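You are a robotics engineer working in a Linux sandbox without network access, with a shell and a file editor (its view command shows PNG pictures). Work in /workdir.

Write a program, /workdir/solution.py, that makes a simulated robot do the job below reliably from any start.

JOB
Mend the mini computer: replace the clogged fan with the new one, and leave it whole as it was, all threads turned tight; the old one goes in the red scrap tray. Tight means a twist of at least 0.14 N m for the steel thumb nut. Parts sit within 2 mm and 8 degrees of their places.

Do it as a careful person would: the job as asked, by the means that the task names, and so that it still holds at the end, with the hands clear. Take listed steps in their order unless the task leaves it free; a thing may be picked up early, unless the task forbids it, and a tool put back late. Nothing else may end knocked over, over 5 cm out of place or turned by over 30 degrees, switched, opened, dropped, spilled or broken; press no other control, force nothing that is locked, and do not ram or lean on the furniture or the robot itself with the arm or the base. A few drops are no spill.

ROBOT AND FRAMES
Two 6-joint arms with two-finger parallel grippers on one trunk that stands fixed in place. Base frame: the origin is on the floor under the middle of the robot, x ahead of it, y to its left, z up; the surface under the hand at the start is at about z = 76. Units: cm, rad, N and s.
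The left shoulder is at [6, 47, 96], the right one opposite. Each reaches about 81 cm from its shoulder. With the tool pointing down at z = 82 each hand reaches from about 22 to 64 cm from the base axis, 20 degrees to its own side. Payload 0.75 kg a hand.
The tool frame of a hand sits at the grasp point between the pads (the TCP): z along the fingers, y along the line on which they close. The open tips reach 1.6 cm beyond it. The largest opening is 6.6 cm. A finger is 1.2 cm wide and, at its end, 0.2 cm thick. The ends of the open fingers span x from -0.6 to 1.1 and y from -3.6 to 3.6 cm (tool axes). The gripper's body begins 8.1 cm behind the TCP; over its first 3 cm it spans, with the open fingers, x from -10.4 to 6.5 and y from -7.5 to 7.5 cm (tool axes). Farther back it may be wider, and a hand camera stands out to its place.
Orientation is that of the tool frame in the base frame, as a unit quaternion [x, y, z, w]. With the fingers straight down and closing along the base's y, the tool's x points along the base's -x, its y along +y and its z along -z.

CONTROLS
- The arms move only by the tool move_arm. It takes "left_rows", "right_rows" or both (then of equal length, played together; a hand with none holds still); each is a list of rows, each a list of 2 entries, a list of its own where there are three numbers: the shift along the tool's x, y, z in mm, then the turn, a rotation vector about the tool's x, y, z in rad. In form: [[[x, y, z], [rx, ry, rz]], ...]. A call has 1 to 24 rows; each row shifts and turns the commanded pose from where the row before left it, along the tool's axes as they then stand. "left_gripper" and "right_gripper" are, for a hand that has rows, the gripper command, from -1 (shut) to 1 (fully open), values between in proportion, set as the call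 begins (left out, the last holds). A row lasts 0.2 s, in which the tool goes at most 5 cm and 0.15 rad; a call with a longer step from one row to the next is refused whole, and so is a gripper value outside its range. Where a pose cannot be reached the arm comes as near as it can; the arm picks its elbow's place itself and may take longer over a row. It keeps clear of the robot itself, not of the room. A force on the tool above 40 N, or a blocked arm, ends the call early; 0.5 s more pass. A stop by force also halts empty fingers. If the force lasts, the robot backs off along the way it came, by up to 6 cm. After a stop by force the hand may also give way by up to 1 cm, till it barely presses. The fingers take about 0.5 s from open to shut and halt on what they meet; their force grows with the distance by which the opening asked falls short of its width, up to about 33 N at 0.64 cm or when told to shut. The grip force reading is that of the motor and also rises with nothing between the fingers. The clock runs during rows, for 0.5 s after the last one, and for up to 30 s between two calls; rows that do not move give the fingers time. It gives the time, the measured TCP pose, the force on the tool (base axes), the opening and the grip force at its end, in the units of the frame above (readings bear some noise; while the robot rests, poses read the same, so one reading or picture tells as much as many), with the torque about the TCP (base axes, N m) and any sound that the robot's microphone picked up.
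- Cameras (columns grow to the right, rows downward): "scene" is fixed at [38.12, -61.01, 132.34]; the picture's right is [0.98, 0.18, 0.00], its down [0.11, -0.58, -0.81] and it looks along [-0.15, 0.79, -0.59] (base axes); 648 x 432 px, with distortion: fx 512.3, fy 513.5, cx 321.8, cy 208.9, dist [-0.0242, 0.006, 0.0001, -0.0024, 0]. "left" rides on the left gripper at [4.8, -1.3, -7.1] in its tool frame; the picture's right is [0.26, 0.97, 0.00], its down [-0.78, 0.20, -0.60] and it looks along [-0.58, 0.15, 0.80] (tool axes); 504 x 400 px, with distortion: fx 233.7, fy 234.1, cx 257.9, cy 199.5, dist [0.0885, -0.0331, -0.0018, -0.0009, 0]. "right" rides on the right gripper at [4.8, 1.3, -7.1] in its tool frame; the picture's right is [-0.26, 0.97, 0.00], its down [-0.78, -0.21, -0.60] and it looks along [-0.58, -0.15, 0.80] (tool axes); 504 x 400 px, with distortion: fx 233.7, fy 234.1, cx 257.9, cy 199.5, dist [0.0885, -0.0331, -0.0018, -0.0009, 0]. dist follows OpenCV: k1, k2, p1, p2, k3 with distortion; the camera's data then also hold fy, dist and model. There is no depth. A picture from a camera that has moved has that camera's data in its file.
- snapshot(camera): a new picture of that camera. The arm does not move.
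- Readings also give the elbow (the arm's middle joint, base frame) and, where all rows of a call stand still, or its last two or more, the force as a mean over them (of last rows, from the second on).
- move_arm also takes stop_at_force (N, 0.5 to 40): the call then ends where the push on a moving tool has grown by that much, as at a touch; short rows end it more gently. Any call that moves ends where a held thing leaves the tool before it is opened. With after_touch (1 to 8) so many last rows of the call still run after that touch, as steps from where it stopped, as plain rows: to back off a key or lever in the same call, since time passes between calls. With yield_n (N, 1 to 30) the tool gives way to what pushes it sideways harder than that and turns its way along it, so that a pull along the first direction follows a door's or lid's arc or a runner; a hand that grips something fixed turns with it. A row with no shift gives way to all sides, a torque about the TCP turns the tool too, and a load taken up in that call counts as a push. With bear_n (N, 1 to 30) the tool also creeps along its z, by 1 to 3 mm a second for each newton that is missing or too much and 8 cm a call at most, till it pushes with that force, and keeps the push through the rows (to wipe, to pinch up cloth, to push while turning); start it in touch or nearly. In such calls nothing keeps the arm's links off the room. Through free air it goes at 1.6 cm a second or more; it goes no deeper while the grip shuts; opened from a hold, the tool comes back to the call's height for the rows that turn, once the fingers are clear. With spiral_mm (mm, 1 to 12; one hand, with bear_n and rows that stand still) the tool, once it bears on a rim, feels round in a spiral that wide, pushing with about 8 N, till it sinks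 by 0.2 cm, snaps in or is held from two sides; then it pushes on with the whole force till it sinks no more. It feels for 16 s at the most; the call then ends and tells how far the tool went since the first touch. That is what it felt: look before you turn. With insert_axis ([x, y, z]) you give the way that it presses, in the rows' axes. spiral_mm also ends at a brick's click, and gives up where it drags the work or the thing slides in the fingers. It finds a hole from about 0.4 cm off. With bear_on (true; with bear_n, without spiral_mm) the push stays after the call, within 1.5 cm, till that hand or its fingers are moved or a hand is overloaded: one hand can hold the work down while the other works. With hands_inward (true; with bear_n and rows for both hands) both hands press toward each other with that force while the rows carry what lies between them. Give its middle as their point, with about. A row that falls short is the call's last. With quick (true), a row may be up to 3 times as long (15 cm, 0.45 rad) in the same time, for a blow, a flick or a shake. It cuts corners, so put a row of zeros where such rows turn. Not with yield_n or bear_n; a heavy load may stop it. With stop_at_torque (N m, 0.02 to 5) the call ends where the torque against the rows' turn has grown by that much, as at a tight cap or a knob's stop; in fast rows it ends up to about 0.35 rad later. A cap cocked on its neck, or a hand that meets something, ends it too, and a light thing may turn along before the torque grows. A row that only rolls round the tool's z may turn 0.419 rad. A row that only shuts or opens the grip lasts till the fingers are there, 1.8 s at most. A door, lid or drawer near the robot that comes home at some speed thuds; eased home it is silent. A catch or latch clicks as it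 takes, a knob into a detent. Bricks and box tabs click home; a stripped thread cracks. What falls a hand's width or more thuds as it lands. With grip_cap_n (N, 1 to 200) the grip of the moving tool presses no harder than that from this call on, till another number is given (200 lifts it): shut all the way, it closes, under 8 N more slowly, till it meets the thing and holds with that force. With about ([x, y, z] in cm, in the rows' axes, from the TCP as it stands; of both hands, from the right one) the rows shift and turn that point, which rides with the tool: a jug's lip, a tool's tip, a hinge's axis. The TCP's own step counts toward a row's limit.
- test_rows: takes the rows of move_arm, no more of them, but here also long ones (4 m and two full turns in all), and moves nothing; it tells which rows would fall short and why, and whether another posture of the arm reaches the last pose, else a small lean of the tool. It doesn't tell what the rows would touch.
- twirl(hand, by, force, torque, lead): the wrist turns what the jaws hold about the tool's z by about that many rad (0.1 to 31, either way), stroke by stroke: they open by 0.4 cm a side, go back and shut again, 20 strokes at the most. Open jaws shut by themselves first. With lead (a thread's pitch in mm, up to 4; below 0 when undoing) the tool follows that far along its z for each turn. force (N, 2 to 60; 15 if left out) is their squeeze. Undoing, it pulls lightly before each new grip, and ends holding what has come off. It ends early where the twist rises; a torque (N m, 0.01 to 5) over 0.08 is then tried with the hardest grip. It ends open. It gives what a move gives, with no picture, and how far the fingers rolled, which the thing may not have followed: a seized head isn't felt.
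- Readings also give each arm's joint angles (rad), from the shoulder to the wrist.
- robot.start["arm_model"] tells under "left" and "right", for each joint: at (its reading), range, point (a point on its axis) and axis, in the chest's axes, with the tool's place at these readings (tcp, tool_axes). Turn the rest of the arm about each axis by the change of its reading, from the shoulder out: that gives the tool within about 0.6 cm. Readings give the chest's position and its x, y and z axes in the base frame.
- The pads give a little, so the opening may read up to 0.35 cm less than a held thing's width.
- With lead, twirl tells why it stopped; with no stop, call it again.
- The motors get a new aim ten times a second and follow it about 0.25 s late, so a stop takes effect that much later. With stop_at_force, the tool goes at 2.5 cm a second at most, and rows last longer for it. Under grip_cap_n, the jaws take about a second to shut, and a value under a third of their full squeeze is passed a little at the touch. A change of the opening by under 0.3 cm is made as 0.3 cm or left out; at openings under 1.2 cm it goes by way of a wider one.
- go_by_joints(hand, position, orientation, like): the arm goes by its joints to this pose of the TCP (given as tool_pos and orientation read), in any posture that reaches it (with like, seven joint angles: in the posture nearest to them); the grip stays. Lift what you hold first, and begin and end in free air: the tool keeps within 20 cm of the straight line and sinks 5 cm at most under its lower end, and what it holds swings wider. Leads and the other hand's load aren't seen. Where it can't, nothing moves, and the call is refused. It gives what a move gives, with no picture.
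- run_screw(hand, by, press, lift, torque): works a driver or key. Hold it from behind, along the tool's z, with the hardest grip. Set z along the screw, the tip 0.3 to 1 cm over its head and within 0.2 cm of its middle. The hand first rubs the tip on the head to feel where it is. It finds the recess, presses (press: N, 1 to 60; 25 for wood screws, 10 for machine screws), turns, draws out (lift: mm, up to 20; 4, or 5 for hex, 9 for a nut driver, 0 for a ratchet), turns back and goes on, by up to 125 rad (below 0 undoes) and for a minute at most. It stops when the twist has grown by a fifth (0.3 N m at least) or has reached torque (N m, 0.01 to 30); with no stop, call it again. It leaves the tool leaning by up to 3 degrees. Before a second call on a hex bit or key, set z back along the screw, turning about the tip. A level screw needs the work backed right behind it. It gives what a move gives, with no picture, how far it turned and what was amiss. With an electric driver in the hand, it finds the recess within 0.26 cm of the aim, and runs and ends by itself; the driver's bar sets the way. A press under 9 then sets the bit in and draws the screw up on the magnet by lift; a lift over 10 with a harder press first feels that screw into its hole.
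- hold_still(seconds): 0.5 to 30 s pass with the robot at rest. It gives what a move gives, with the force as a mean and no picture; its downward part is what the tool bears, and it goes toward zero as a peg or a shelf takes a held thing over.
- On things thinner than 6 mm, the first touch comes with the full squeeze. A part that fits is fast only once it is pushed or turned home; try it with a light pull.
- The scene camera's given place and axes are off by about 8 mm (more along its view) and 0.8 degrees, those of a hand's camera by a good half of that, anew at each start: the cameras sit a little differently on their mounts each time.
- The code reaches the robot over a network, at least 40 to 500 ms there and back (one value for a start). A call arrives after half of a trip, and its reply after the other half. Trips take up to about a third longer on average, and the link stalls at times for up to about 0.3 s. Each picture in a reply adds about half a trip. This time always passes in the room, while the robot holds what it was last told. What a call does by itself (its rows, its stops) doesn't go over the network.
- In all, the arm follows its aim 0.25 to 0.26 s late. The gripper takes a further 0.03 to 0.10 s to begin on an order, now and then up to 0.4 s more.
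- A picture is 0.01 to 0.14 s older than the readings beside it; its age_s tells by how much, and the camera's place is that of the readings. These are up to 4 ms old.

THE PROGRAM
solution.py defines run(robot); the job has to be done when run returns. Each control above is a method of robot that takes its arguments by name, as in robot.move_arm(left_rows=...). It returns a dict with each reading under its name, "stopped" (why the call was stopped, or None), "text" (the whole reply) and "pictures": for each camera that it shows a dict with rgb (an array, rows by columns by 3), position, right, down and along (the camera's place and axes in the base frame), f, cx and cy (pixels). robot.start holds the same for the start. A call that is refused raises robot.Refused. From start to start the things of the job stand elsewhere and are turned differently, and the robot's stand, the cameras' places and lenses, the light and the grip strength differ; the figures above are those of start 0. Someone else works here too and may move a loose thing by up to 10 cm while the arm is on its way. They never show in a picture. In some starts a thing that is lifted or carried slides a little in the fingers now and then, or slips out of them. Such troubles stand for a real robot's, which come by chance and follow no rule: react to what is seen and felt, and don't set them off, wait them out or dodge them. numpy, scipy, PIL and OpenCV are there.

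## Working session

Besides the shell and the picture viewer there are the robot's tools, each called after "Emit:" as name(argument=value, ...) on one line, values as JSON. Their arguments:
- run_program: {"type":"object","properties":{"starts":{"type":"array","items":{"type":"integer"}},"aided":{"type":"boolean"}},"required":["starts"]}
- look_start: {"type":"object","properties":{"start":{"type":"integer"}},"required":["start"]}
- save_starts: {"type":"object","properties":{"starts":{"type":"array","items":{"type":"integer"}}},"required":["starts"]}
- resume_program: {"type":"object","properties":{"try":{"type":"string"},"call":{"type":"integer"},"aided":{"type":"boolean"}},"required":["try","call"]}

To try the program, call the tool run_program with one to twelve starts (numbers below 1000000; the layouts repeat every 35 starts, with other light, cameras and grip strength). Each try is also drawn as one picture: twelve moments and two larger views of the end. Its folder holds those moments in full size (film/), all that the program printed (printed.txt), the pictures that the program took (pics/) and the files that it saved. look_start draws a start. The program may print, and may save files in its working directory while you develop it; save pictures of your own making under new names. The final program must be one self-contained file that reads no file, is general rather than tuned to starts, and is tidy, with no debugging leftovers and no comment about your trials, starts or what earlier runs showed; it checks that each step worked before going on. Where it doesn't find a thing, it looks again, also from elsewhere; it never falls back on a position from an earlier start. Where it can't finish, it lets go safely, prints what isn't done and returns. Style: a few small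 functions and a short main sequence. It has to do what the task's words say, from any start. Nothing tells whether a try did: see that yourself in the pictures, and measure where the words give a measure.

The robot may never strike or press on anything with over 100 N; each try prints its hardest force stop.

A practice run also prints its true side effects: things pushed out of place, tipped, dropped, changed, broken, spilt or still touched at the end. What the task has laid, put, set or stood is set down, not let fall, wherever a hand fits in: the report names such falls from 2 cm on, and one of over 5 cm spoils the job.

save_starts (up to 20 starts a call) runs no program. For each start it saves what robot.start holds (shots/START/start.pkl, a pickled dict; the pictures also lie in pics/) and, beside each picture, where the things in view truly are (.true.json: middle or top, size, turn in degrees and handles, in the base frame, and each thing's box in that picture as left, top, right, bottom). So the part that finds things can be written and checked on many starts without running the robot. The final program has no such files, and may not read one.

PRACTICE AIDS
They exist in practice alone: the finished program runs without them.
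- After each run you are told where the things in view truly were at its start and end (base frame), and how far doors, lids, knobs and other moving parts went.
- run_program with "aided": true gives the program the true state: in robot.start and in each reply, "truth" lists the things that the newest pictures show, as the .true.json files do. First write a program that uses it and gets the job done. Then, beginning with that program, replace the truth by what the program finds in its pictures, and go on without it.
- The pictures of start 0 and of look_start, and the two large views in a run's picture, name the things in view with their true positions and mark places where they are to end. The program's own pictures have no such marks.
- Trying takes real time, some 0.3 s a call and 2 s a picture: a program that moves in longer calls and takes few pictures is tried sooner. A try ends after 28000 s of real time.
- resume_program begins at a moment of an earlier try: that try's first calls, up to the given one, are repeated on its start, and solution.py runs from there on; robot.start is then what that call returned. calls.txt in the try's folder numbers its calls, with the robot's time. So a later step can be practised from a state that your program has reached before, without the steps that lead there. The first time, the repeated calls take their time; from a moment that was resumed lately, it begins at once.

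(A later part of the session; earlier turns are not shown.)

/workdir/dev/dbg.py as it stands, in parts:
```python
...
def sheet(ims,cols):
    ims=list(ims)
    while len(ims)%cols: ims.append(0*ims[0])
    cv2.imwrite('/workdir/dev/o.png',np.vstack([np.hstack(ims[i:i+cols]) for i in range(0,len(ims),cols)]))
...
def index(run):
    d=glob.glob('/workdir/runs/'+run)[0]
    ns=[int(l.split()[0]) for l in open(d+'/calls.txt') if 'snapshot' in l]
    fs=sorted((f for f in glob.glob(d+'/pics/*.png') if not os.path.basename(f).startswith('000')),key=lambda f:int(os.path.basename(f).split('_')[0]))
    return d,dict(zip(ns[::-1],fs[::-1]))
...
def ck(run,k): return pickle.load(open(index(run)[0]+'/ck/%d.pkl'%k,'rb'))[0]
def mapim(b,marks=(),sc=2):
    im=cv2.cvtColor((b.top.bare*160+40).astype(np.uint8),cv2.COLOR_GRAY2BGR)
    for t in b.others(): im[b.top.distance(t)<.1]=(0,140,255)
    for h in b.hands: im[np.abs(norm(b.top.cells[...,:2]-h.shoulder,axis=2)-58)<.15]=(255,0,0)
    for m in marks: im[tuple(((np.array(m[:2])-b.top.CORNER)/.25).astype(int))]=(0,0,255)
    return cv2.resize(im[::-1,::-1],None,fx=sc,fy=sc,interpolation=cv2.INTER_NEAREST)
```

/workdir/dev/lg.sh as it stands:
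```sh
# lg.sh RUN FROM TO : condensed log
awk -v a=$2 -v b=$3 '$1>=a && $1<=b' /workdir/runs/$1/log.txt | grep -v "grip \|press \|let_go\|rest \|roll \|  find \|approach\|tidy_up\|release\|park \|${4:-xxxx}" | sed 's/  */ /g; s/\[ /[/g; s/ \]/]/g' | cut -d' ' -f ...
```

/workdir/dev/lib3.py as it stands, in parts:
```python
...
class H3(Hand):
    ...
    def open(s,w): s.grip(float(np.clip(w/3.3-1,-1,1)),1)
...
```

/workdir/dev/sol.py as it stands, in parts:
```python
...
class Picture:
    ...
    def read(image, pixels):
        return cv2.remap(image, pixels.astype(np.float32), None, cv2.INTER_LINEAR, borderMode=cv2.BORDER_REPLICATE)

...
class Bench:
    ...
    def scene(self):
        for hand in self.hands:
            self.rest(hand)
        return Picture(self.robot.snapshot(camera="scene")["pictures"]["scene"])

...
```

Emit:
run_program(starts=[51,53,62,65,67,60,36,37,38,39,40,41], aided=true)

```text
start 51: the program ran to its end; ended at 1368 s after 708 calls; force stops 0; side effects: none; picture: runs/055_start51/film.png
truly, at the start (base frame, cm): mini computer case middle [42.5, 8.8, 78.1], turned -50.0 degrees; vented lid middle [42.5, 8.8, 78.9], turned -50.0 degrees; new fan middle [31.6, -2.9, 76.5], turned 167.0 degrees; steel thumb nut middle [39.4, 12.5, 80.0], turned -50.0 degrees; steel thumb nut middle [45.6, 5.1, 80.0], turned -50.0 degrees; clogged fan middle [42.5, 8.8, 77.9], turned -50.0 degrees; red scrap tray top [34.7, -18.7, 76.4], turned -74.0 degrees; red scrap tray middle [34.7, -18.7, 77.1], turned -74.0 degrees; empty white reel middle [48.5, -14.5, 77.2], turned -70.0 degrees; kitchen scale tare button middle [57.4, -7.5, 77.9], slid to -0.0 (shut 0.0, open 0.2); soldering iron middle [61.1, 29.4, 79.9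], turned -90.0 degrees; mug middle [58.0, -22.0, 80.7], turned -120.0 degrees; soldering iron rest middle [61.0, 31.0, 78.3], turned -90.0 degrees; green practice board middle [54.5, 41.5, 77.4], turned -90.0 degrees; steel board holder middle [54.5, 41.5, 76.7], turned -90.0 degrees; top desk drawer middle [43.5, -6.9, 61.8], slid to 0.0 (shut 0.0, open 36.0)
truly, at the end (base frame, cm): mini computer case middle [41.6, 9.5, 78.1], turned -41.0 degrees; vented lid middle [41.7, 9.5, 78.9], turned -41.0 degrees; new fan middle [41.6, 9.5, 77.9], turned -131.0 degrees; steel thumb nut middle [38.0, 12.7, 80.0], turned -24.0 degrees; steel thumb nut middle [45.2, 6.3, 80.0], turned -59.0 degrees; clogged fan middle [34.8, -18.6, 76.9], turned 91.0 degrees; red scrap tray top [34.8, -18.7, 76.4], turned -74.0 degrees; red scrap tray middle [34.8, -18.7, 77.1], turned -74.0 degrees; empty white reel middle [48.5, -14.5, 77.2], turned -70.0 degrees; green practice board middle [54.5, 41.5, 77.4], turned -90.0 degrees; steel board holder middle [54.5, 41.5, 76.7], turned -90.0 degrees; mug middle [58.0, -22.0, 80.7], turned -120.0 degrees; soldering iron middle [61.1, 29.4, 79.9], turned -90.0 degrees; soldering iron rest middle [61.0, 31.0, 78.3], turned -90.0 degrees
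truly, parts that move: kitchen scale tare button slides from 0 (shut) to 2 (open) mm: -0 at the start, -0 to -0 on the way, -0 at the end; top desk drawer slides from 0 (shut) to 360 (open) mm: 0 at the start, 0 to 0 on the way, 0 at the end; spray head slides from 0 (shut) to 5 (open) mm: -0 at the start, -0 to -0 on the way, -0 at the end; soldering switch slides from 0 (shut) to 12 (open) mm: 0 at the start, 0 to 0 on the way, 0 at the end; middle desk drawer slides from 0 (shut) to 360 (open) mm: 0 at the start, 0 to 0 on the way, 0 at the end
calls 708 t 1368.2 cpu 67 0:0 1:51 2:163 3:265 4:294 5:373 6:406 7:441 8:585 9:706 10:706

start 53: the program ran to its end; ended at 1016 s after 681 calls; force stops 0; side effects: none; picture: runs/055_start53/film.png
truly, at the start (base frame, cm): mini computer case middle [44.4, 10.7, 78.1], turned -96.0 degrees; vented lid middle [44.4, 10.7, 78.9], turned -96.0 degrees; new fan middle [35.2, 12.0, 76.5], turned -145.0 degrees; steel thumb nut middle [44.9, 15.5, 80.0], turned -96.0 degrees; steel thumb nut middle [43.9, 6.0, 80.0], turned -96.0 degrees; red scrap tray top [38.1, -6.5, 76.4], turned 166.0 degrees; red scrap tray middle [38.1, -6.5, 77.1], turned 166.0 degrees; empty white reel middle [53.5, -4.5, 77.2], turned -70.0 degrees; mug middle [63.0, -12.0, 80.7], turned -120.0 degrees; kitchen scale tare button middle [62.4, 2.5, 77.9], slid to -0.0 (shut 0.0, open 0.2); soldering iron middle [66.1, 39.4, 79.9], turned -90.0 degrees; top desk drawer middle [48.5, 3.1, 61.8], slid to 0.0 (shut 0.0, open 36.0); green practice board middle [59.5, 51.5, 77.4], turned -90.0 degrees; soldering iron rest middle [66.0, 41.0, 78.3], turned -90.0 degrees; steel board holder middle [59.5, 51.5, 76.7], turned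 -90.0 degrees; water bottle middle [77.0, -13.0, 86.6], turned -70.0 degrees
truly, at the end (base frame, cm): mini computer case middle [44.9, 13.2, 78.1], turned -79.0 degrees; vented lid middle [45.0, 13.2, 78.9], turned -80.0 degrees; new fan middle [44.9, 13.2, 77.9], turned 10.0 degrees; steel thumb nut middle [44.1, 17.9, 80.0], turned -90.0 degrees; steel thumb nut middle [45.8, 8.4, 80.0], turned -32.0 degrees; clogged fan middle [38.2, -6.5, 76.9], turned -103.0 degrees; red scrap tray top [38.1, -6.6, 76.4], turned 167.0 degrees; red scrap tray middle [38.1, -6.6, 77.1], turned 167.0 degrees; empty white reel middle [53.5, -4.5, 77.2], turned -70.0 degrees
truly, parts that move: kitchen scale tare button slides from 0 (shut) to 2 (open) mm: -0 at the start, -0 to -0 on the way, -0 at the end; top desk drawer slides from 0 (shut) to 360 (open) mm: 0 at the start, 0 to 0 on the way, 0 at the end; middle desk drawer slides from 0 (shut) to 360 (open) mm: 0 at the start, 0 to 0 on the way, 0 at the end
calls 681 t 1016.1 cpu 65 0:0 1:59 2:168 3:279 4:306 5:356 6:393 7:434 8:560 9:680 10:680

start 62: the program ran to its end; ended at 2317 s after 1474 calls; force stops 0; side effects: none; picture: runs/055_start62/film.png
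truly, at the start (base frame, cm): mini computer case middle [44.1, 12.0, 78.1], turned -108.0 degrees; vented lid middle [44.1, 12.0, 78.9], turned -108.0 degrees; new fan middle [42.8, -5.2, 76.5], turned 134.0 degrees; steel thumb nut middle [45.6, 16.5, 80.0], turned -108.0 degrees; steel thumb nut middle [42.6, 7.4, 80.0], turned -108.0 degrees; clogged fan middle [44.1, 12.0, 77.9], turned -108.0 degrees; red scrap tray top [41.7, -16.7, 76.4], turned -8.0 degrees; red scrap tray middle [41.7, -16.7, 77.1], turned -8.0 degrees; empty white reel middle [53.5, -9.5, 77.2], turned -70.0 degrees; mug middle [63.0, -17.0, 80.7], turned -120.0 degrees; kitchen scale tare button middle [62.4, -2.5, 77.9], slid to -0.0 (shut 0.0, open 0.2); soldering iron middle [66.1, 34.5, 79.9], turned -90.0 degrees; top desk drawer middle [48.5, -1.9, 61.8], slid to 0.0 (shut 0.0, open 36.0); soldering iron rest middle [66.0, 36.0, 78.3], turned -90.0 degrees; green practice board middle [59.5, 46.5, 77.4], turned -90.0 degrees; steel board holder middle [59.5, 46.5, 76.7], turned -90.0 degrees
truly, at the end (base frame, cm): mini computer case middle [43.1, 10.3, 78.1], turned -89.0 degrees; vented lid middle [43.0, 10.3, 78.9], turned -89.0 degrees; new fan middle [43.1, 10.3, 77.9], turned -179.0 degrees; steel thumb nut middle [43.0, 15.1, 80.0], turned -47.0 degrees; steel thumb nut middle [43.2, 5.5, 80.0], turned 21.0 degrees; clogged fan middle [42.0, -16.8, 76.9], turned -8.0 degrees; red scrap tray top [41.8, -16.7, 76.4], turned -8.0 degrees; red scrap tray middle [41.8, -16.7, 77.1], turned -8.0 degrees; empty white reel middle [53.5, -9.5, 77.2], turned -70.0 degrees; mug middle [63.0, -17.0, 80.7], turned -120.0 degrees
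truly, parts that move: kitchen scale tare button slides from 0 (shut) to 2 (open) mm: -0 at the start, -0 to -0 on the way, -0 at the end; top desk drawer slides from 0 (shut) to 360 (open) mm: 0 at the start, 0 to 0 on the way, 0 at the end; middle desk drawer slides from 0 (shut) to 360 (open) mm: 0 at the start, 0 to 0 on the way, 0 at the end
780 put on lid: stopped in row 6 (left hand): the held thing left the tool; the commanded pose is now the measured one
820 put on lid: stopped in row 5 (left hand): the held thing left the tool; the commanded pose is now the measured one
calls 1474 t 2316.4 cpu 93 0:0 1:83 2:258 3:471 4:530 5:647 6:757 7:953 8:1170 9:1473 10:1473

start 65: the program ran to its end; ended at 1109 s after 701 calls; force stops 0; side effects: none; picture: runs/055_start65/film.png
truly, at the start (base frame, cm): mini computer case middle [40.2, 11.7, 78.1], turned -148.0 degrees; vented lid middle [40.2, 11.7, 78.9], turned -148.0 degrees; new fan middle [41.2, -6.5, 76.5], turned -61.0 degrees; steel thumb nut middle [44.2, 14.3, 80.0], turned -148.0 degrees; steel thumb nut middle [36.1, 9.1, 80.0], turned -148.0 degrees; clogged fan middle [40.2, 11.7, 77.9], turned -148.0 degrees; red scrap tray top [31.7, -18.4, 76.4], turned -87.0 degrees; red scrap tray middle [31.7, -18.4, 77.1], turned -87.0 degrees; empty white reel middle [48.5, -14.5, 77.2], turned -70.0 degrees; soldering iron middle [61.1, 29.4, 79.9], turned -90.0 degrees; kitchen scale tare button middle [57.4, -7.5, 77.9], slid to -0.0 (shut 0.0, open 0.2); soldering iron rest middle [61.0, 31.0, 78.3], turned -90.0 degrees; green practice board middle [54.5, 41.5, 77.4], turned -90.0 degrees; mug middle [58.0, -22.0, 80.7], turned -120.0 degrees; steel board holder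 middle [54.5, 41.5, 76.7], turned -90.0 degrees; lid middle [72.0, -23.0, 97.0], turned -70.0 degrees
truly, at the end (base frame, cm): mini computer case middle [38.5, 12.7, 78.1], turned -124.0 degrees; vented lid middle [38.5, 12.7, 78.9], turned -124.0 degrees; new fan middle [38.5, 12.7, 77.9], turned -34.0 degrees; steel thumb nut middle [41.2, 16.6, 80.0], turned -82.0 degrees; steel thumb nut middle [35.8, 8.7, 80.0], turned -133.0 degrees; clogged fan middle [31.9, -18.3, 76.9], turned -177.0 degrees; red scrap tray top [31.7, -18.3, 76.4], turned -87.0 degrees; red scrap tray middle [31.7, -18.3, 77.1], turned -87.0 degrees; empty white reel middle [48.5, -14.5, 77.2], turned -70.0 degrees; mug middle [58.0, -22.0, 80.7], turned -120.0 degrees; soldering iron rest middle [61.0, 31.0, 78.3], turned -90.0 degrees; kitchen scale tare button middle [57.4, -7.5, 77.9], slid to -0.0 (shut 0.0, open 0.2)
truly, parts that move: kitchen scale tare button slides from 0 (shut) to 2 (open) mm: -0 at the start, -0 to -0 on the way, -0 at the end; top desk drawer slides from 0 (shut) to 360 (open) mm: 0 at the start, 0 to 0 on the way, 0 at the end; spray head slides from 0 (shut) to 5 (open) mm: -0 at the start, -0 to -0 on the way, -0 at the end; middle desk drawer slides from 0 (shut) to 360 (open) mm: 0 at the start, 0 to 0 on the way, 0 at the end
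calls 701 t 1109.3 cpu 70 0:0 1:47 2:163 3:265 4:292 5:368 6:422 7:461 8:586 9:699 10:699

start 67: the program ran to its end; ended at 1471 s after 711 calls; force stops 0; side effects: none; picture: runs/055_start67/film.png
truly, at the start (base frame, cm): mini computer case middle [40.3, 7.7, 78.1], turned -84.0 degrees; vented lid middle [40.3, 7.7, 78.9], turned -84.0 degrees; new fan middle [37.5, -4.7, 76.5], turned -163.0 degrees; steel thumb nut middle [39.8, 12.5, 80.0], turned -84.0 degrees; steel thumb nut middle [40.7, 2.9, 80.0], turned -84.0 degrees; clogged fan middle [40.3, 7.7, 77.9], turned -84.0 degrees; red scrap tray top [36.2, -19.4, 76.4], turned -126.0 degrees; red scrap tray middle [36.2, -19.4, 77.1], turned -126.0 degrees; empty white reel middle [48.5, -14.5, 77.2], turned -70.0 degrees; kitchen scale tare button middle [57.4, -7.5, 77.9], slid to -0.0 (shut 0.0, open 0.2); mug middle [58.0, -22.0, 80.7], turned -120.0 degrees; top desk drawer middle [43.5, -6.9, 61.8], slid to 0.0 (shut 0.0, open 36.0); kitchen scale middle [66.0, -2.0, 76.9], turned -90.0 degrees; water bottle middle [72.0, -23.0, 86.6], turned -70.0 degrees
truly, at the end (base frame, cm): mini computer case middle [39.6, 8.4, 78.1], turned -71.0 degrees; vented lid middle [39.6, 8.5, 78.9], turned -71.0 degrees; new fan middle [39.6, 8.4, 77.9], turned -71.0 degrees; steel thumb nut middle [38.1, 13.0, 80.0], turned -121.0 degrees; steel thumb nut middle [41.1, 3.9, 80.0], turned -76.0 degrees; clogged fan middle [36.3, -19.2, 76.9], turned -7.0 degrees; red scrap tray top [36.2, -19.4, 76.4], turned -126.0 degrees; red scrap tray middle [36.2, -19.4, 77.1], turned -126.0 degrees; empty white reel middle [48.5, -14.5, 77.2], turned -70.0 degrees; green practice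 board middle [54.5, 41.5, 77.4], turned -90.0 degrees; steel board holder middle [54.5, 41.5, 76.7], turned -90.0 degrees; mug middle [58.0, -22.0, 80.7], turned -120.0 degrees; soldering iron middle [61.1, 29.5, 79.9], turned -90.0 degrees; soldering iron rest middle [61.0, 31.0, 78.3], turned -90.0 degrees; kitchen scale tare button middle [57.4, -7.5, 77.9], slid to -0.0 (shut 0.0, open 0.2)
truly, parts that move: kitchen scale tare button slides from 0 (shut) to 2 (open) mm: -0 at the start, -0 to -0 on the way, -0 at the end; top desk drawer slides from 0 (shut) to 360 (open) mm: 0 at the start, 0 to 0 on the way, 0 at the end; spray head slides from 0 (shut) to 5 (open) mm: -0 at the start, -0 to -0 on the way, -0 at the end; middle desk drawer slides from 0 (shut) to 360 (open) mm: 0 at the start, 0 to 0 on the way, 0 at the end
calls 711 t 1470.7 cpu 69 0:0 1:47 2:151 3:258 4:283 5:371 6:438 7:472 8:599 9:710 10:710

start 60: the program ran to its end; ended at 1207 s after 748 calls; force stops 0; side effects: none; picture: runs/055_start60/film.png
truly, at the start (base frame, cm): mini computer case middle [43.7, 9.7, 78.1], turned -57.0 degrees; vented lid middle [43.7, 9.7, 78.9], turned -57.0 degrees; new fan middle [41.6, -5.8, 76.5], turned -96.0 degrees; steel thumb nut middle [41.1, 13.7, 80.0], turned -57.0 degrees; steel thumb nut middle [46.2, 5.7, 80.0], turned -57.0 degrees; red scrap tray top [30.5, 6.9, 76.4], turned 101.0 degrees; red scrap tray middle [30.5, 6.9, 77.1], turned 101.0 degrees; soldering iron middle [61.1, 39.4, 79.9], turned -90.0 degrees; empty white reel middle [48.5, -4.5, 77.2], turned -70.0 degrees; soldering iron rest middle [61.0, 41.0, 78.3], turned -90.0 degrees; green practice board middle [54.5, 51.5, 77.4],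 turned -90.0 degrees; steel board holder middle [54.5, 51.5, 76.7], turned -90.0 degrees; mug middle [58.0, -12.0, 80.7], turned -120.0 degrees; kitchen scale tare button middle [57.4, 2.5, 77.9], slid to -0.0 (shut 0.0, open 0.2); kitchen scale middle [66.0, 8.0, 76.9], turned -90.0 degrees; soldering iron lead middle [72.3, 26.6, 76.6]
truly, at the end (base frame, cm): mini computer case middle [44.1, 9.8, 78.1], turned -56.0 degrees; vented lid middle [44.1, 9.9, 78.9], turned -56.0 degrees; new fan middle [44.1, 9.8, 77.9], turned -56.0 degrees; steel thumb nut middle [41.4, 13.8, 80.0], turned -54.0 degrees; steel thumb nut middle [46.8, 5.9, 80.0], turned -29.0 degrees; clogged fan middle [30.5, 6.6, 76.9], turned 146.0 degrees; red scrap tray top [30.5, 6.8, 76.4], turned 101.0 degrees; red scrap tray middle [30.5, 6.8, 77.1], turned 101.0 degrees; soldering iron middle [61.1, 39.4, 79.9], turned -90.0 degrees; empty white reel middle [48.5, -4.5, 77.2], turned -70.0 degrees; soldering iron rest middle [61.0, 41.0, 78.3], turned -90.0 degrees; mug middle [58.0, -12.0, 80.7], turned -120.0 degrees
truly, parts that move: kitchen scale tare button slides from 0 (shut) to 2 (open) mm: -0 at the start, -0 to -0 on the way, -0 at the end; top desk drawer slides from 0 (shut) to 360 (open) mm: 0 at the start, 0 to 0 on the way, 0 at the end; soldering switch slides from 0 (shut) to 12 (open) mm: 0 at the start, 0 to 0 on the way, 0 at the end
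calls 748 t 1206.4 cpu 78 0:0 1:55 2:173 3:283 4:311 5:357 6:419 7:458 8:593 9:717 10:747

start 36: the program ran to its end; ended at 1529 s after 727 calls; force stops 0; side effects: none; picture: runs/055_start36/film.png
truly, at the start (base frame, cm): mini computer case middle [44.2, 12.5, 78.1], turned -12.0 degrees; vented lid middle [44.2, 12.5, 78.9], turned -12.0 degrees; new fan middle [42.9, 2.7, 76.5], turned -175.0 degrees; steel thumb nut middle [39.5, 13.5, 80.0], turned -12.0 degrees; steel thumb nut middle [48.9, 11.5, 80.0], turned -12.0 degrees; clogged fan middle [44.2, 12.5, 77.9], turned -12.0 degrees; red scrap tray top [35.0, -19.0, 76.4], turned -85.0 degrees; red scrap tray middle [35.0, -19.0, 77.1], turned -85.0 degrees; empty white reel middle [48.5, -14.5, 77.2], turned -70.0 degrees; soldering iron middle [61.1, 29.4, 79.9], turned -90.0 degrees; kitchen scale tare button middle [57.4, -7.5, 77.9], slid to -0.0 (shut 0.0, open 0.2); green practice board middle [54.5, 41.5, 77.4], turned -90.0 degrees; steel board holder middle [54.5, 41.5, 76.7], turned -90.0 degrees; soldering iron rest middle [61.0, 31.0, 78.3], turned -90.0 degrees; mug middle [58.0, -22.0, 80.7], turned -120.0 degrees; top desk drawer middle [43.5, -6.9, 61.8], slid to 0.0 (shut 0.0, open 36.0)
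truly, at the end (base frame, cm): mini computer case middle [43.9, 13.1, 78.1], turned -12.0 degrees; vented lid middle [43.9, 13.1, 78.9], turned -12.0 degrees; new fan middle [43.9, 13.1, 77.9], turned -12.0 degrees; steel thumb nut middle [39.2, 14.1, 80.0], turned -14.0 degrees; steel thumb nut middle [48.6, 12.1, 80.0], turned 26.0 degrees; clogged fan middle [35.3, -19.0, 76.9], turned 95.0 degrees; red scrap tray top [35.0, -19.0, 76.4], turned -85.0 degrees; red scrap tray middle [35.0, -19.0, 77.1], turned -85.0 degrees; empty white reel middle [48.5, -14.5, 77.2], turned -70.0 degrees; green practice board middle [54.5, 41.5, 77.4], turned -90.0 degrees; steel board holder middle [54.5, 41.5, 76.7], turned -90.0 degrees; mug middle [58.0, -22.0, 80.7], turned -120.0 degrees; soldering iron middle [61.1, 29.4, 79.9], turned -90.0 degrees; soldering iron rest middle [61.0, 31.0, 78.3], turned -90.0 degrees; kitchen scale tare button middle [57.4, -7.5, 77.9], slid to -0.0 (shut 0.0, open 0.2)
truly, parts that move: kitchen scale tare button slides from 0 (shut) to 2 (open) mm: -0 at the start, -0 to -0 on the way, -0 at the end; top desk drawer slides from 0 (shut) to 360 (open) mm: 0 at the start, 0 to 0 on the way, 0 at the end; spray head slides from 0 (shut) to 5 (open) mm: -0 at the start, -0 to -0 on the way, -0 at the end
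calls 727 t 1528.8 cpu 73 0:0 1:51 2:169 3:275 4:303 5:389 6:427 7:463 8:588 9:696 10:725

start 37: the program ran to its end; ended at 1200 s after 743 calls; force stops 0; side effects: none; picture: runs/055_start37/film.png
truly, at the start (base frame, cm): mini computer case middle [39.5, 15.7, 78.1], turned -61.0 degrees; vented lid middle [39.5, 15.7, 78.9], turned -61.0 degrees; new fan middle [44.5, -1.5, 76.5], turned -24.0 degrees; steel thumb nut middle [37.2, 19.9, 80.0], turned -61.0 degrees; steel thumb nut middle [41.9, 11.5, 80.0], turned -61.0 degrees; red scrap tray top [41.7, -17.9, 76.4], turned -78.0 degrees; red scrap tray middle [41.7, -17.9, 77.1], turned -78.0 degrees; empty white reel middle [53.5, -9.5, 77.2], turned -70.0 degrees; soldering iron middle [66.1, 34.5, 79.9], turned -90.0 degrees; green practice board middle [59.5, 46.5, 77.4], turned -90.0 degrees; soldering iron rest middle [66.0, 36.0, 78.3], turned -90.0 degrees; steel board holder middle [59.5, 46.5, 76.7], turned -90.0 degrees; mug middle [63.0, -17.0, 80.7], turned -120.0 degrees; kitchen scale tare button middle [62.4, -2.5, 77.9], slid to -0.0 (shut 0.0, open 0.2); top desk drawer middle [48.5, -1.9, 61.8], slid to 0.0 (shut 0.0, open 36.0); soldering iron lead middle [77.3, 21.6, 76.6]
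truly, at the end (base frame, cm): mini computer case middle [39.2, 19.4, 78.1], turned -39.0 degrees; vented lid middle [39.2, 19.4, 78.9], turned -39.0 degrees; new fan middle [39.2, 19.4, 77.9], turned -129.0 degrees; steel thumb nut middle [35.4, 22.4, 80.0], turned 97.0 degrees; steel thumb nut middle [42.9, 16.4, 80.0], turned -5.0 degrees; clogged fan middle [41.8, -17.3, 76.9], turned 87.0 degrees; red scrap tray top [42.0, -17.7, 76.4], turned -78.0 degrees; red scrap tray middle [42.0, -17.7, 77.1], turned -78.0 degrees; empty white reel middle [53.5, -9.5, 77.2], turned -70.0 degrees; green practice board middle [59.5, 46.5, 77.4], turned -90.0 degrees; steel board holder middle [59.5, 46.5, 76.7], turned -90.0 degrees; soldering iron middle [66.1, 34.5, 79.9], turned -90.0 degrees; mug middle [63.0, -17.0, 80.7], turned -120.0 degrees; soldering iron rest middle [66.0, 36.0, 78.3], turned -90.0 degrees
truly, parts that move: kitchen scale tare button slides from 0 (shut) to 2 (open) mm: -0 at the start, -0 to -0 on the way, -0 at the end; top desk drawer slides from 0 (shut) to 360 (open) mm: 0 at the start, 0 to 0 on the way, 0 at the end; middle desk drawer slides from 0 (shut) to 360 (open) mm: 0 at the start, 0 to 0 on the way, 0 at the end
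calls 743 t 1200.4 cpu 75 0:0 1:47 2:161 3:273 4:303 5:383 6:444 7:483 8:620 9:741 10:741

start 38: the program ran to its end; ended at 22 s after 9 calls; force stops 0; side effects: none; picture: runs/055_start38/film.png
truly, at the start (base frame, cm): mini computer case middle [42.7, 7.8, 78.1], turned -86.0 degrees; vented lid middle [42.7, 7.8, 78.9], turned -86.0 degrees; new fan middle [29.6, 9.8, 76.5], turned -67.0 degrees; steel thumb nut middle [42.4, 12.6, 80.0], turned -86.0 degrees; steel thumb nut middle [43.0, 3.0, 80.0], turned -86.0 degrees; clogged fan middle [42.7, 7.8, 77.9], turned -86.0 degrees; red scrap tray top [33.8, -6.8, 76.4], turned -109.0 degrees; red scrap tray middle [33.8, -6.8, 77.1], turned -109.0 degrees; empty white reel middle [48.5, -4.5, 77.2], turned -70.0 degrees; kitchen scale tare button middle [57.4, 2.5, 77.9], slid to -0.0 (shut 0.0, open 0.2); mug middle [58.0, -12.0, 80.7], turned -120.0 degrees; soldering iron middle [61.1, 39.4, 79.9], turned -90.0 degrees
truly, at the end (base frame, cm): mini computer case middle [42.7, 7.8, 78.1], turned -86.0 degrees; vented lid middle [42.7, 7.8, 78.9], turned -86.0 degrees; new fan middle [29.6, 9.8, 76.5], turned -67.0 degrees; steel thumb nut middle [42.4, 12.6, 80.0], turned -86.0 degrees; steel thumb nut middle [43.0, 3.0, 80.0], turned -86.0 degrees; clogged fan middle [42.7, 7.8, 77.9], turned -86.0 degrees; red scrap tray top [33.8, -6.8, 76.4], turned -109.0 degrees; red scrap tray middle [33.8, -6.8, 77.1], turned -109.0 degrees; soldering iron middle [61.1, 39.4, 79.9], turned -90.0 degrees; empty white reel middle [48.5, -4.5, 77.2], turned -70.0 degrees; soldering iron rest middle [61.0, 41.0, 78.3], turned -90.0 degrees; mug middle [58.0, -12.0, 80.7], turned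 -120.0 degrees
truly, parts that move: kitchen scale tare button slides from 0 (shut) to 2 (open) mm: -0 at the start, -0 to -0 on the way, -0 at the end
3 look round: the tray is not to be seen
4 look round: the tray is not to be seen
5 look round: the tray is not to be seen
6 look round: the tray is not to be seen
7 look round: the tray is not to be seen
8 look round: the tray is not to be seen
9 look round: the tray is not to be seen
9 Not done: look round, take off nut, take off nut, take off lid, scrap old fan, fit new fan, put on lid, screw on nut, screw on nut, put case back
calls 9 t 6.8 cpu 15 0:0 1:9 2:9

start 39: the program ran to its end; ended at 1384 s after 740 calls; force stops 0; side effects: none; picture: runs/055_start39/film.png
truly, at the start (base frame, cm): mini computer case middle [40.5, 13.7, 78.1], turned -92.0 degrees; vented lid middle [40.5, 13.7, 78.9], turned -92.0 degrees; new fan middle [32.5, 1.0, 76.5], turned 70.0 degrees; steel thumb nut middle [40.7, 18.5, 80.0], turned -92.0 degrees; steel thumb nut middle [40.4, 8.9, 80.0], turned -92.0 degrees; red scrap tray top [35.1, -15.8, 76.4], turned -61.0 degrees; red scrap tray middle [35.1, -15.8, 77.1], turned -61.0 degrees; empty white reel middle [48.5, -14.5, 77.2], turned -70.0 degrees; kitchen scale tare button middle [57.4, -7.5, 77.9], slid to -0.0 (shut 0.0, open 0.2); mug middle [58.0, -22.0, 80.7], turned -120.0 degrees; green practice board middle [54.5, 41.5, 77.4], turned -90.0 degrees; soldering iron middle [61.1, 29.5, 79.9], turned -90.0 degrees; top desk drawer middle [43.5, -6.9, 61.8], slid to 0.0 (shut 0.0, open 36.0); steel board holder middle [54.5, 41.5, 76.7], turned -90.0 degrees; kitchen scale middle [66.0, -2.0, 76.9], turned -90.0 degrees; soldering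 iron rest middle [61.0, 31.0, 78.3], turned -90.0 degrees
truly, at the end (base frame, cm): mini computer case middle [37.6, 13.4, 78.1], turned -76.0 degrees; vented lid middle [37.6, 13.4, 78.9], turned -76.0 degrees; new fan middle [37.6, 13.4, 77.9], turned -76.0 degrees; steel thumb nut middle [36.4, 18.0, 80.0], turned 129.0 degrees; steel thumb nut middle [38.7, 8.7, 80.0], turned -100.0 degrees; clogged fan middle [35.1, -15.7, 76.9], turned 89.0 degrees; red scrap tray top [35.1, -15.8, 76.4], turned -61.0 degrees; red scrap tray middle [35.1, -15.8, 77.1], turned -61.0 degrees; empty white reel middle [48.5, -14.5, 77.2], turned -70.0 degrees; mug middle [58.0, -22.0, 80.7], turned -120.0 degrees; kitchen scale tare button middle [57.4, -7.5, 77.9], slid to -0.0 (shut 0.0, open 0.2)
truly, parts that move: kitchen scale tare button slides from 0 (shut) to 2 (open) mm: -0 at the start, -0 to -0 on the way, -0 at the end; top desk drawer slides from 0 (shut) to 360 (open) mm: 0 at the start, 0 to 0 on the way, 0 at the end; soldering switch slides from 0 (shut) to 12 (open) mm: 0 at the start, 0 to 0 on the way, 0 at the end; spray head slides from 0 (shut) to 5 (open) mm: -0 at the start, -0 to -0 on the way, -0 at the end; middle desk drawer slides from 0 (shut) to 360 (open) mm: 0 at the start, 0 to 0 on the way, 0 at the end
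calls 740 t 1383.9 cpu 73 0:0 1:47 2:158 3:269 4:302 5:395 6:438 7:480 8:610 9:739 10:739

start 40: the program ran to its end; ended at 1151 s after 623 calls; force stops 0; side effects: none; picture: runs/055_start40/film.png
truly, at the start (base frame, cm): mini computer case middle [36.5, 3.7, 78.1], turned -152.0 degrees; vented lid middle [36.5, 3.7, 78.9], turned -152.0 degrees; new fan middle [45.1, -9.9, 76.5], turned 38.0 degrees; steel thumb nut middle [40.7, 6.0, 80.0], turned -152.0 degrees; steel thumb nut middle [32.2, 1.5, 80.0], turned -152.0 degrees; clogged fan middle [36.5, 3.7, 77.9], turned -152.0 degrees; red scrap tray top [32.6, -9.5, 76.4], turned 100.0 degrees; red scrap tray middle [32.6, -9.5, 77.1], turned 100.0 degrees; empty white reel middle [48.5, -24.5, 77.2], turned -70.0 degrees; kitchen scale tare button middle [57.4, -17.5, 77.9], slid to -0.0 (shut 0.0, open 0.2); mug middle [58.0, -32.0, 80.7], turned -120.0 degrees; soldering iron middle [61.1, 19.4, 79.9], turned -90.0 degrees; green practice board middle [54.5, 31.5, 77.4], turned -90.0 degrees; lid middle [72.0, -33.0, 97.0], turned -70.0 degrees
truly, at the end (base frame, cm): mini computer case middle [38.8, 25.7, 78.6], turned 122.0 degrees; vented lid middle [34.3, 17.2, 76.4], turned -120.0 degrees; new fan middle [38.9, 25.7, 78.3], turned 32.0 degrees; steel thumb nut middle [45.5, 11.9, 76.6], turned 9.0 degrees; steel thumb nut middle [44.4, 17.9, 76.6], turned -165.0 degrees; clogged fan middle [33.4, -12.0, 76.9], turned -161.0 degrees; red scrap tray top [33.1, -11.7, 76.4], turned 110.0 degrees; red scrap tray middle [33.1, -11.7, 77.1], turned 110.0 degrees; empty white reel middle [48.5, -24.5, 77.2], turned -70.0 degrees; mug middle [58.0, -32.0, 80.7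], turned -120.0 degrees; kitchen scale tare button middle [57.4, -17.5, 77.9], slid to -0.0 (shut 0.0, open 0.2); top desk drawer middle [43.5, -16.9, 61.8], slid to 0.0 (shut 0.0, open 36.0)
truly, parts that move: kitchen scale tare button slides from 0 (shut) to 2 (open) mm: -0 at the start, -0 to -0 on the way, -0 at the end; top desk drawer slides from 0 (shut) to 360 (open) mm: 0 at the start, 0 to 0 on the way, 0 at the end; spray head slides from 0 (shut) to 5 (open) mm: -0 at the start, -0 to -0 on the way, -0 at the end; soldering switch slides from 0 (shut) to 12 (open) mm: 0 at the start, 0 to 0 on the way, 0 at the end
402 fit new fan: a pose is out of reach
515 fit new fan: the case is out of sight
530 fit new fan: there is no room for the new fan
542 fit new fan: there is no room for the new fan
549 fit new fan: there is no room for the new fan
565 fit new fan: there is no room for the new fan
572 fit new fan: there is no room for the new fan
572 Not done: fit new fan, put on lid, screw on nut, screw on nut, put case back
580 tidy up: there is no room for the new fan
586 tidy up: there is no room for the new fan
591 tidy up: there is no room for the new fan
595 tidy up: there is no room for the new fan
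601 tidy up: there is no room for the new fan
608 tidy up: there is no room for the new fan
612 tidy up: there is no room for the new fan
calls 623 t 1151.1 cpu 63 0:0 1:47 2:170 3:278 4:310 5:365 6:572 7:612 8:622

start 41: the program ran to its end; ended at 1571 s after 810 calls; force stops 0; side effects: none; picture: runs/055_start41/film.png
truly, at the start (base frame, cm): mini computer case middle [46.0, 2.4, 78.1], turned -107.0 degrees; vented lid middle [46.0, 2.4, 78.9], turned -107.0 degrees; new fan middle [37.5, -8.3, 76.5], turned 103.0 degrees; steel thumb nut middle [47.4, 7.0, 80.0], turned -107.0 degrees; steel thumb nut middle [44.6, -2.2, 80.0], turned -107.0 degrees; clogged fan middle [46.0, 2.4, 77.9], turned -107.0 degrees; red scrap tray top [36.1, -20.5, 76.4], turned 12.0 degrees; red scrap tray middle [36.1, -20.5, 77.1], turned 12.0 degrees; empty white reel middle [48.5, -24.5, 77.2], turned -70.0 degrees; kitchen scale tare button middle [57.4, -17.5, 77.9], slid to -0.0 (shut 0.0, open 0.2); mug middle [58.0, -32.0, 80.7], turned -120.0 degrees; kitchen scale middle [66.0, -12.0, 76.9], turned -90.0 degrees; lid middle [72.0, -33.0, 97.0], turned -70.0 degrees; top desk drawer middle [43.5, -16.9, 61.8], slid to 0.0 (shut 0.0, open 36.0); water bottle middle [72.0, -33.0, 86.6], turned -70.0 degrees; soldering iron middle [61.1, 19.4, 79.9], turned -90.0 degrees
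truly, at the end (base frame, cm): mini computer case middle [46.1, 6.4, 78.1], turned -107.0 degrees; vented lid middle [46.1, 6.4, 78.9], turned -107.0 degrees; new fan middle [46.1, 6.4, 77.9], turned -107.0 degrees; steel thumb nut middle [47.5, 11.0, 80.0], turned -69.0 degrees; steel thumb nut middle [44.7, 1.8, 80.0], turned -118.0 degrees; clogged fan middle [36.3, -20.4, 76.9], turned 87.0 degrees; red scrap tray top [36.1, -20.5, 76.4], turned 12.0 degrees; red scrap tray middle [36.1, -20.5, 77.1], turned 12.0 degrees; empty white reel middle [48.5, -24.5, 77.2], turned -70.0 degrees; green practice board middle [54.5, 31.5, 77.4], turned -90.0 degrees; steel board holder middle [54.5, 31.5, 76.7], turned -90.0 degrees; mug middle [58.0, -32.0, 80.7], turned -120.0 degrees; kitchen scale tare button middle [57.4, -17.5, 77.9], slid to -0.0 (shut 0.0, open 0.2); top desk drawer middle [43.5, -16.9, 61.8], slid to 0.0 (shut 0.0, open 36.0); soldering iron rest middle [61.0, 21.0, 78.3], turned -90.0 degrees; soldering iron middle [61.1, 19.4, 79.9], turned -90.0 degrees
truly, parts that move: kitchen scale tare button slides from 0 (shut) to 2 (open) mm: -0 at the start, -0 to -0 on the way, -0 at the end; top desk drawer slides from 0 (shut) to 360 (open) mm: 0 at the start, 0 to 0 on the way, 0 at the end; spray head slides from 0 (shut) to 5 (open) mm: -0 at the start, -0 to -0 on the way, -0 at the end; soldering switch slides from 0 (shut) to 12 (open) mm: 0 at the start, 0 to 0 on the way, 0 at the end
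calls 810 t 1570.6 cpu 87 0:0 1:55 2:194 3:309 4:341 5:423 6:487 7:529 8:660 9:778 10:809
```

```bash
cd /workdir/dev; sh lg.sh 055_start40 365 545 "look .* True s 0.[789]" 150 | head -70; python - <<'EOF'
from dbg import *
a=cv2.imread(sorted(glob.glob('/workdir/runs/055_start38/pics/*scene.png'))[-1])
m=cv2.resize(mapim(ck('055_start40',6)),(648,432),interpolation=cv2.INTER_AREA)
f=cv2.resize(cv2.imread(sorted(glob.glob('/workdir/runs/055_start40/film/*'))[-1]),(648,432))
sheet([a,m,f],3)
EOF
```

```text
365 === STEP 5 fit_new_fan
365 take_upright new fan
365 pass_on new fan left
365 take right new fan [-0. -0.03 1.93]
386 set_down right [41. -2. 0.52]
387 load right new fan s 0.68 n 55 [0.54 -0. 2.42] at [40.95 -1.73 79.03] tilt 4.3 err [-0.35 -0.13 -0.17] 1.0 tilt 1
393 pass_on new fan left
393 take left new fan [0. 0.03 1.93]
402 PRINT fit new fan: a pose is out of reach
405 take_upright new fan
405 pass_on new fan left
405 take right new fan [-0.76 0. 1.74]
412 look right new fan True s 0.64 n 72 [41.38 -11.3 0.51] err [-0.22 -0.2 -0.] -0.8 tilt 0 tool [-0.76 -0.02 3.34]
414 look right new fan True s 0.58 n 72 [41.32 -11.3 0.51] err [-0.28 -0.2 -0.] -0.7 tilt 0 tool [-0.87 -0.06 1.69]
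421 set_down right [30. 8. 2.09]
422 load right new fan s 0.78 n 54 [0.41 -0. 1.84] at [29.96 7.99 79.6] tilt 0.1 err [-0.34 -0.11 0.] -0.1 tilt 1
429 take left new fan [-0.38 0. 1.76]
449 load left new fan s 0.85 n 53 [0.32 0. 1.74] at [36.35 4.31 80.73] tilt 0.9 err [-0.35 -0.09 -0.17] -1.5 tilt 0
471 !! move_arm ['heard: snap'] None ['heard']
472 load left new fan s 0.66 n 53 [0.4 -0. 1.66] at [36.08 4.69 77.41] tilt 1.9 err [-0.42 -0.01 0.01] -1.6 tilt 0
474 look left case True s 0.54 n 154 [35.62 4.01 0.69] err [-0.88 -0.69 -1.1] -1.6 tilt 1 tool [0.74 -0.11 4.2]
478 look left case True s 0.58 n 141 [35.18 3.19 0.69] err [-0.82 -0.81 -1.2] -1.7 tilt 1 tool [0.83 -0.08 4.34]
482 look left case True s 0.51 n 141 [34.49 2.63 0.68] err [-0.91 -0.77 -1.4] -2.1 tilt 1 tool [0.86 -0.08 4.41]
486 look left case True s 0.56 n 140 [33.73 1.63 0.68] err [-1.17 -1.07 -1.3] -2.3 tilt 1 tool [1.17 -0.07 4.41]
490 look left case True s 0.58 n 140 [33.16 0.82 0.67] err [-0.94 -0.78 -1.4] -1.5 tilt 2 tool [0.87 -0.06 4.42]
494 look left case True s 0.62 n 123 [32.96 0.51 0.67] err [-0.34 -0.49 -0.6] -1.5 tilt 1 tool [0.24 0.08 3.42]
496 look left case True s 0.50 n 160 [32.4 -0. 0.67] err [-0.9 -0.3 -1.1] -1.5 tilt 2 tool [0.54 -0.17 3.88]
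498 look left case True s 0.54 n 152 [32.05 -0.54 0.67] err [-0.95 -0.34 -1.2] -1.6 tilt 2 tool [0.63 -0.14 4.02]
500 look left case True s 0.47 n 163 [31.55 -1.05 0.67] err [-1.15 -0.35 -0.9] -1.6 tilt 2 tool [0.7 -0.2 3.7]
502 look left case True s 0.62 n 122 [31.63 -1.59 0.67] err [-0.57 -0.19 -0.7] -1.7 tilt 3 tool [0.21 0.1 3.4]
511 load left new fan s 0.66 n 53 [0.39 -0. 1.66] at [31.52 -1.65 77.33] tilt 1.6 err [-0.88 0.35 -0.67] -1.9 tilt 0
513 look left case True s 0.48 n 143 [31.32 -2.27 0.66] err [-1.18 -0.27 -1.8] -2.0 tilt 2 tool [0.64 -0.06 4.08]
515 look left case False s 0.22 n 157 [31.32 -2.27 0.66] err [-0.88 0.23 -2.] -2.0 tilt 2 tool [0.03 -0.36 4.31]
515 PRINT fit new fan: the case is out of sight
530 PRINT fit new fan: there is no room for the new fan
542 PRINT fit new fan: there is no room for the new fan
```

View /workdir/dev/o.png

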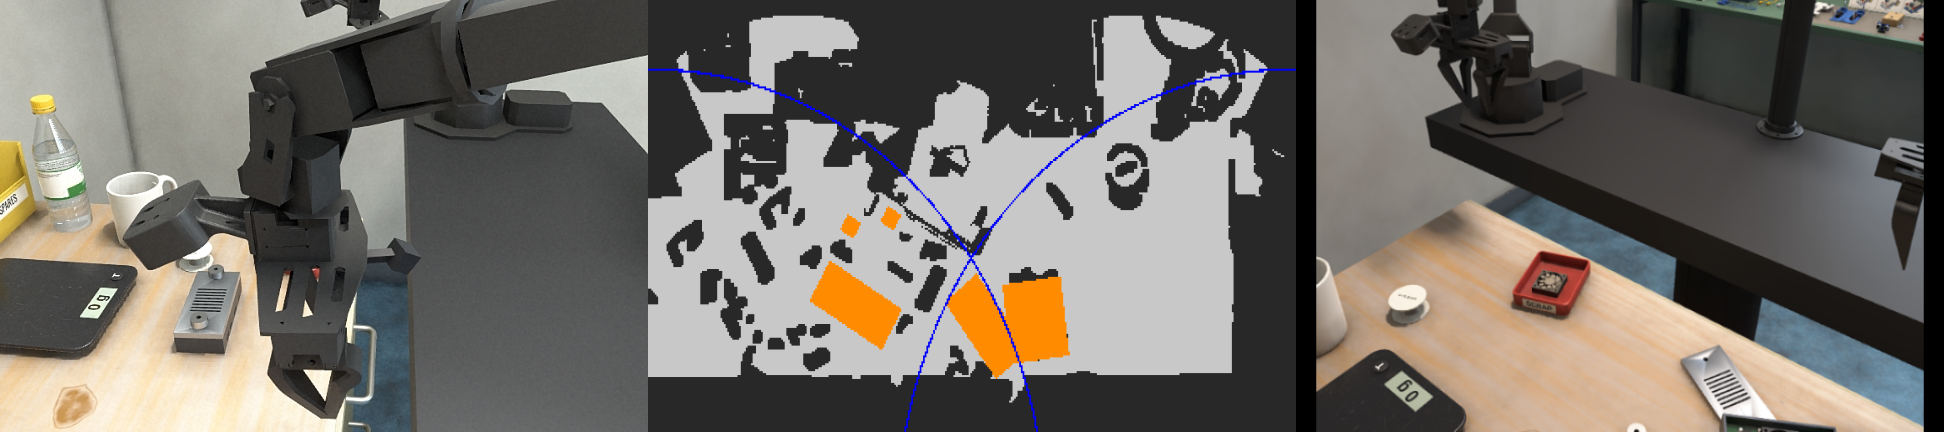

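```bash
cd /workdir/dev; awk '$1>=445 && $1<=473' /workdir/runs/055_start40/log.txt | sed 's/  */ /g' | cut -c1-140; cat > t26.py <<'EOF'
import glob,re
for r in sorted(glob.glob('/workdir/runs/0[45]*_start*')):
    try: L=open(r+'/log.txt').read().split('=== STEP 5 fit')[1].split('=== STEP')[0].split('\n')
    except Exception: continue
    o=[]
    for l in L:
        w=l.split()
        if len(w)>3 and w[2]=='press': o.append('%s:%.0f/%.2f'%(w[4],float(w[6]),float(w[8])-79))
        if 'snap' in l: o.append('SNAP')
    if 'SNAP' in o: print(r[14:],' '.join(o[max(0,o.index('SNAP')-7):o.index('SNAP')+3]))
EOF
python t26.py | tail -45
```

```text
 445 832.4 find left case
 446 832.4 look left case True s 0.85 n 183 [36.16 4.57 0.69] err [-0.44 -0.03 -0. ] -1.5 tilt 0 tool [ 0.12 -0.23 10.15]
 448 836.5 look left case True s 0.81 n 170 [36.23 4.53 0.69] err [-0.37 -0.07 0. ] -1.4 tilt 0 tool [-0.06 -0.55 6.48]
 449 836.5 load left new fan s 0.85 n 53 [0.32 0. 1.74] at [36.35 4.31 80.73] tilt 0.9 err [-0.35 -0.09 -0.17] -1.5 tilt 0
 451 839.8 look left case True s 0.81 n 160 [36.2 4.52 0.69] err [-0.4 -0.08 -0. ] -1.5 tilt 0 tool [-0.1 -0.47 4.4 ]
 453 842.3 look left case True s 0.82 n 159 [36.17 4.54 0.69] err [-0.43 -0.06 -0. ] -1.5 tilt 0 tool [-0.08 -0.43 4.49]
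 455 844.7 look left case True s 0.83 n 164 [36.16 4.53 0.69] err [-0.44 -0.07 -0. ] -1.5 tilt 0 tool [-0.05 -0.28 3.65]
 457 847.1 look left case True s 0.84 n 147 [36.16 4.56 0.69] err [-0.44 -0.04 -0. ] -1.5 tilt 0 tool [ 0.02 -0.17 3.78]
 459 849.5 look left case True s 0.81 n 171 [36.15 4.57 0.69] err [-0.45 -0.03 0. ] -1.5 tilt 0 tool [ 0.05 -0.44 3.81]
 461 852.0 look left case True s 0.83 n 163 [36.13 4.56 0.69] err [-0.47 -0.04 -0. ] -1.5 tilt 0 tool [ 0.1 -0.25 3.87]
 463 854.4 look left case True s 0.81 n 171 [36.14 4.56 0.69] err [-0.46 -0.04 -0. ] -1.6 tilt 0 tool [ 0.02 -0.38 3.92]
 465 858.5 press left 12 F 7.1 z 79.15
 466 859.8 press left 18 F 11.2 z 79.15
 467 861.0 press left 22 F 13.2 z 79.11
 468 862.3 press left 26 F 18.8 z 79.15
 469 863.5 press left 29 F 21.3 z 79.11
 470 864.6 press left 32 F 20.3 z 79.11
 471 866.1 !! move_arm ['heard: snap'] None ['heard']
 471 866.1 press left 0 F -3.0 z 79.07
 472 866.1 load left new fan s 0.66 n 53 [ 0.4 -0. 1.66] at [36.08 4.69 77.41] tilt 1.9 err [-0.42 -0.01 0.01] -1.6 tilt 0
048_start10 0:-0/-1.12 12:8/0.00 18:13/0.00 SNAP 22:17/0.00 0:-2/-0.19
048_start15 0:-2/-0.76 12:11/0.13 18:17/0.05 SNAP 22:18/0.01 0:-0/0.01
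048_start16 29:24/-0.08 32:25/-0.08 0:-1/0.00 12:9/0.09 18:15/0.13 22:18/0.04 26:22/0.04 SNAP 29:22/0.04 0:-0/0.04
048_start19 0:-1/-1.33 12:9/0.16 18:15/0.12 SNAP 22:16/0.12 0:-2/0.12
048_start2 0:-2/-1.36 12:6/0.33 18:13/0.25 22:18/0.25 26:19/0.25 SNAP 29:19/0.11 0:-4/0.25
048_start20 12:8/0.11 18:15/0.07 22:18/0.07 SNAP 26:25/-0.13 0:2/-0.13
048_start24 0:-0/4.07 0:-0/-1.14 12:8/0.09 18:12/0.09 22:18/0.01 26:18/0.01 SNAP 29:20/-0.14 0:-2/-0.14
048_start26 0:1/-0.79 12:7/0.07 18:13/0.07 22:16/0.00 SNAP 26:23/-0.07 0:2/-0.07
048_start4 12:6/0.20 18:15/0.12 SNAP 22:16/0.08 0:-2/0.08
048_start5 0:-1/-1.10 0:0/-1.21 12:8/0.33 18:15/0.33 SNAP 22:19/0.25 0:-2/0.25
048_start9 12:11/0.16 18:13/0.16 22:16/0.16 SNAP 26:20/0.09 0:-2/0.13
052_start0 12:9/0.33 18:12/0.33 SNAP 22:17/0.21 0:-1/0.21
052_start25 0:-2/-1.29 12:12/0.25 18:19/0.21 SNAP 22:19/0.21 0:4/0.21
052_start28 12:6/0.25 18:11/0.17 SNAP 22:18/0.02 0:1/0.10
052_start29 18:18/0.53 22:20/0.45 26:23/0.41 29:22/0.37 32:27/0.37 0:-1/0.41 12:8/0.17 SNAP 18:10/-0.04 0:1/0.04
052_start31 0:-1/-1.25 12:10/0.21 18:15/0.21 SNAP 22:19/0.13 0:3/0.13
052_start32 0:-1/-0.97 12:10/0.36 18:16/0.36 SNAP 22:18/0.20 0:3/0.24
052_start33 12:8/0.21 18:15/0.17 22:18/0.17 SNAP 26:21/0.01 0:-2/0.25
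052_start34 12:7/0.10 18:14/0.06 22:16/-0.02 26:20/-0.02 SNAP 29:24/-0.06 0:0/-0.06
055_start36 12:7/0.07 18:12/0.07 SNAP 22:14/-0.01 0:-0/-0.01
055_start37 0:-2/-0.98 12:7/0.12 18:14/0.09 22:14/0.12 SNAP 26:20/0.08 0:2/0.11
055_start39 12:8/0.17 18:13/0.17 22:17/0.09 SNAP 26:20/0.01 0:-4/0.09
055_start40 0:0/-1.36 12:7/0.15 18:11/0.15 22:13/0.11 26:19/0.15 29:21/0.11 32:20/0.11 SNAP 0:-3/0.07 12:4/-0.47
055_start41 0:-0/-0.92 12:9/0.26 18:16/0.21 22:19/0.21 SNAP 26:22/0.13 0:2/0.13
055_start51 12:7/0.07 18:14/0.07 SNAP 22:16/-0.05 0:-3/-0.01
055_start53 12:6/0.10 18:16/0.06 22:18/0.02 26:19/0.10 29:20/0.02 SNAP 32:20/-0.10 0:-2/0.06
055_start60 0:-0/-0.97 12:10/0.56 18:12/0.52 22:18/0.52 SNAP 26:15/0.11 0:-2/0.11
055_start62 0:-2/-0.85 12:11/0.62 18:15/0.54 SNAP 22:19/0.54 0:3/0.50
055_start65 0:0/-0.68 12:9/0.21 18:15/0.18 SNAP 22:19/0.02 0:-1/0.10
055_start67 0:-1/-1.10 12:8/0.23 18:15/0.18 22:19/0.18 SNAP 26:24/-0.01 0:-1/-0.01
```

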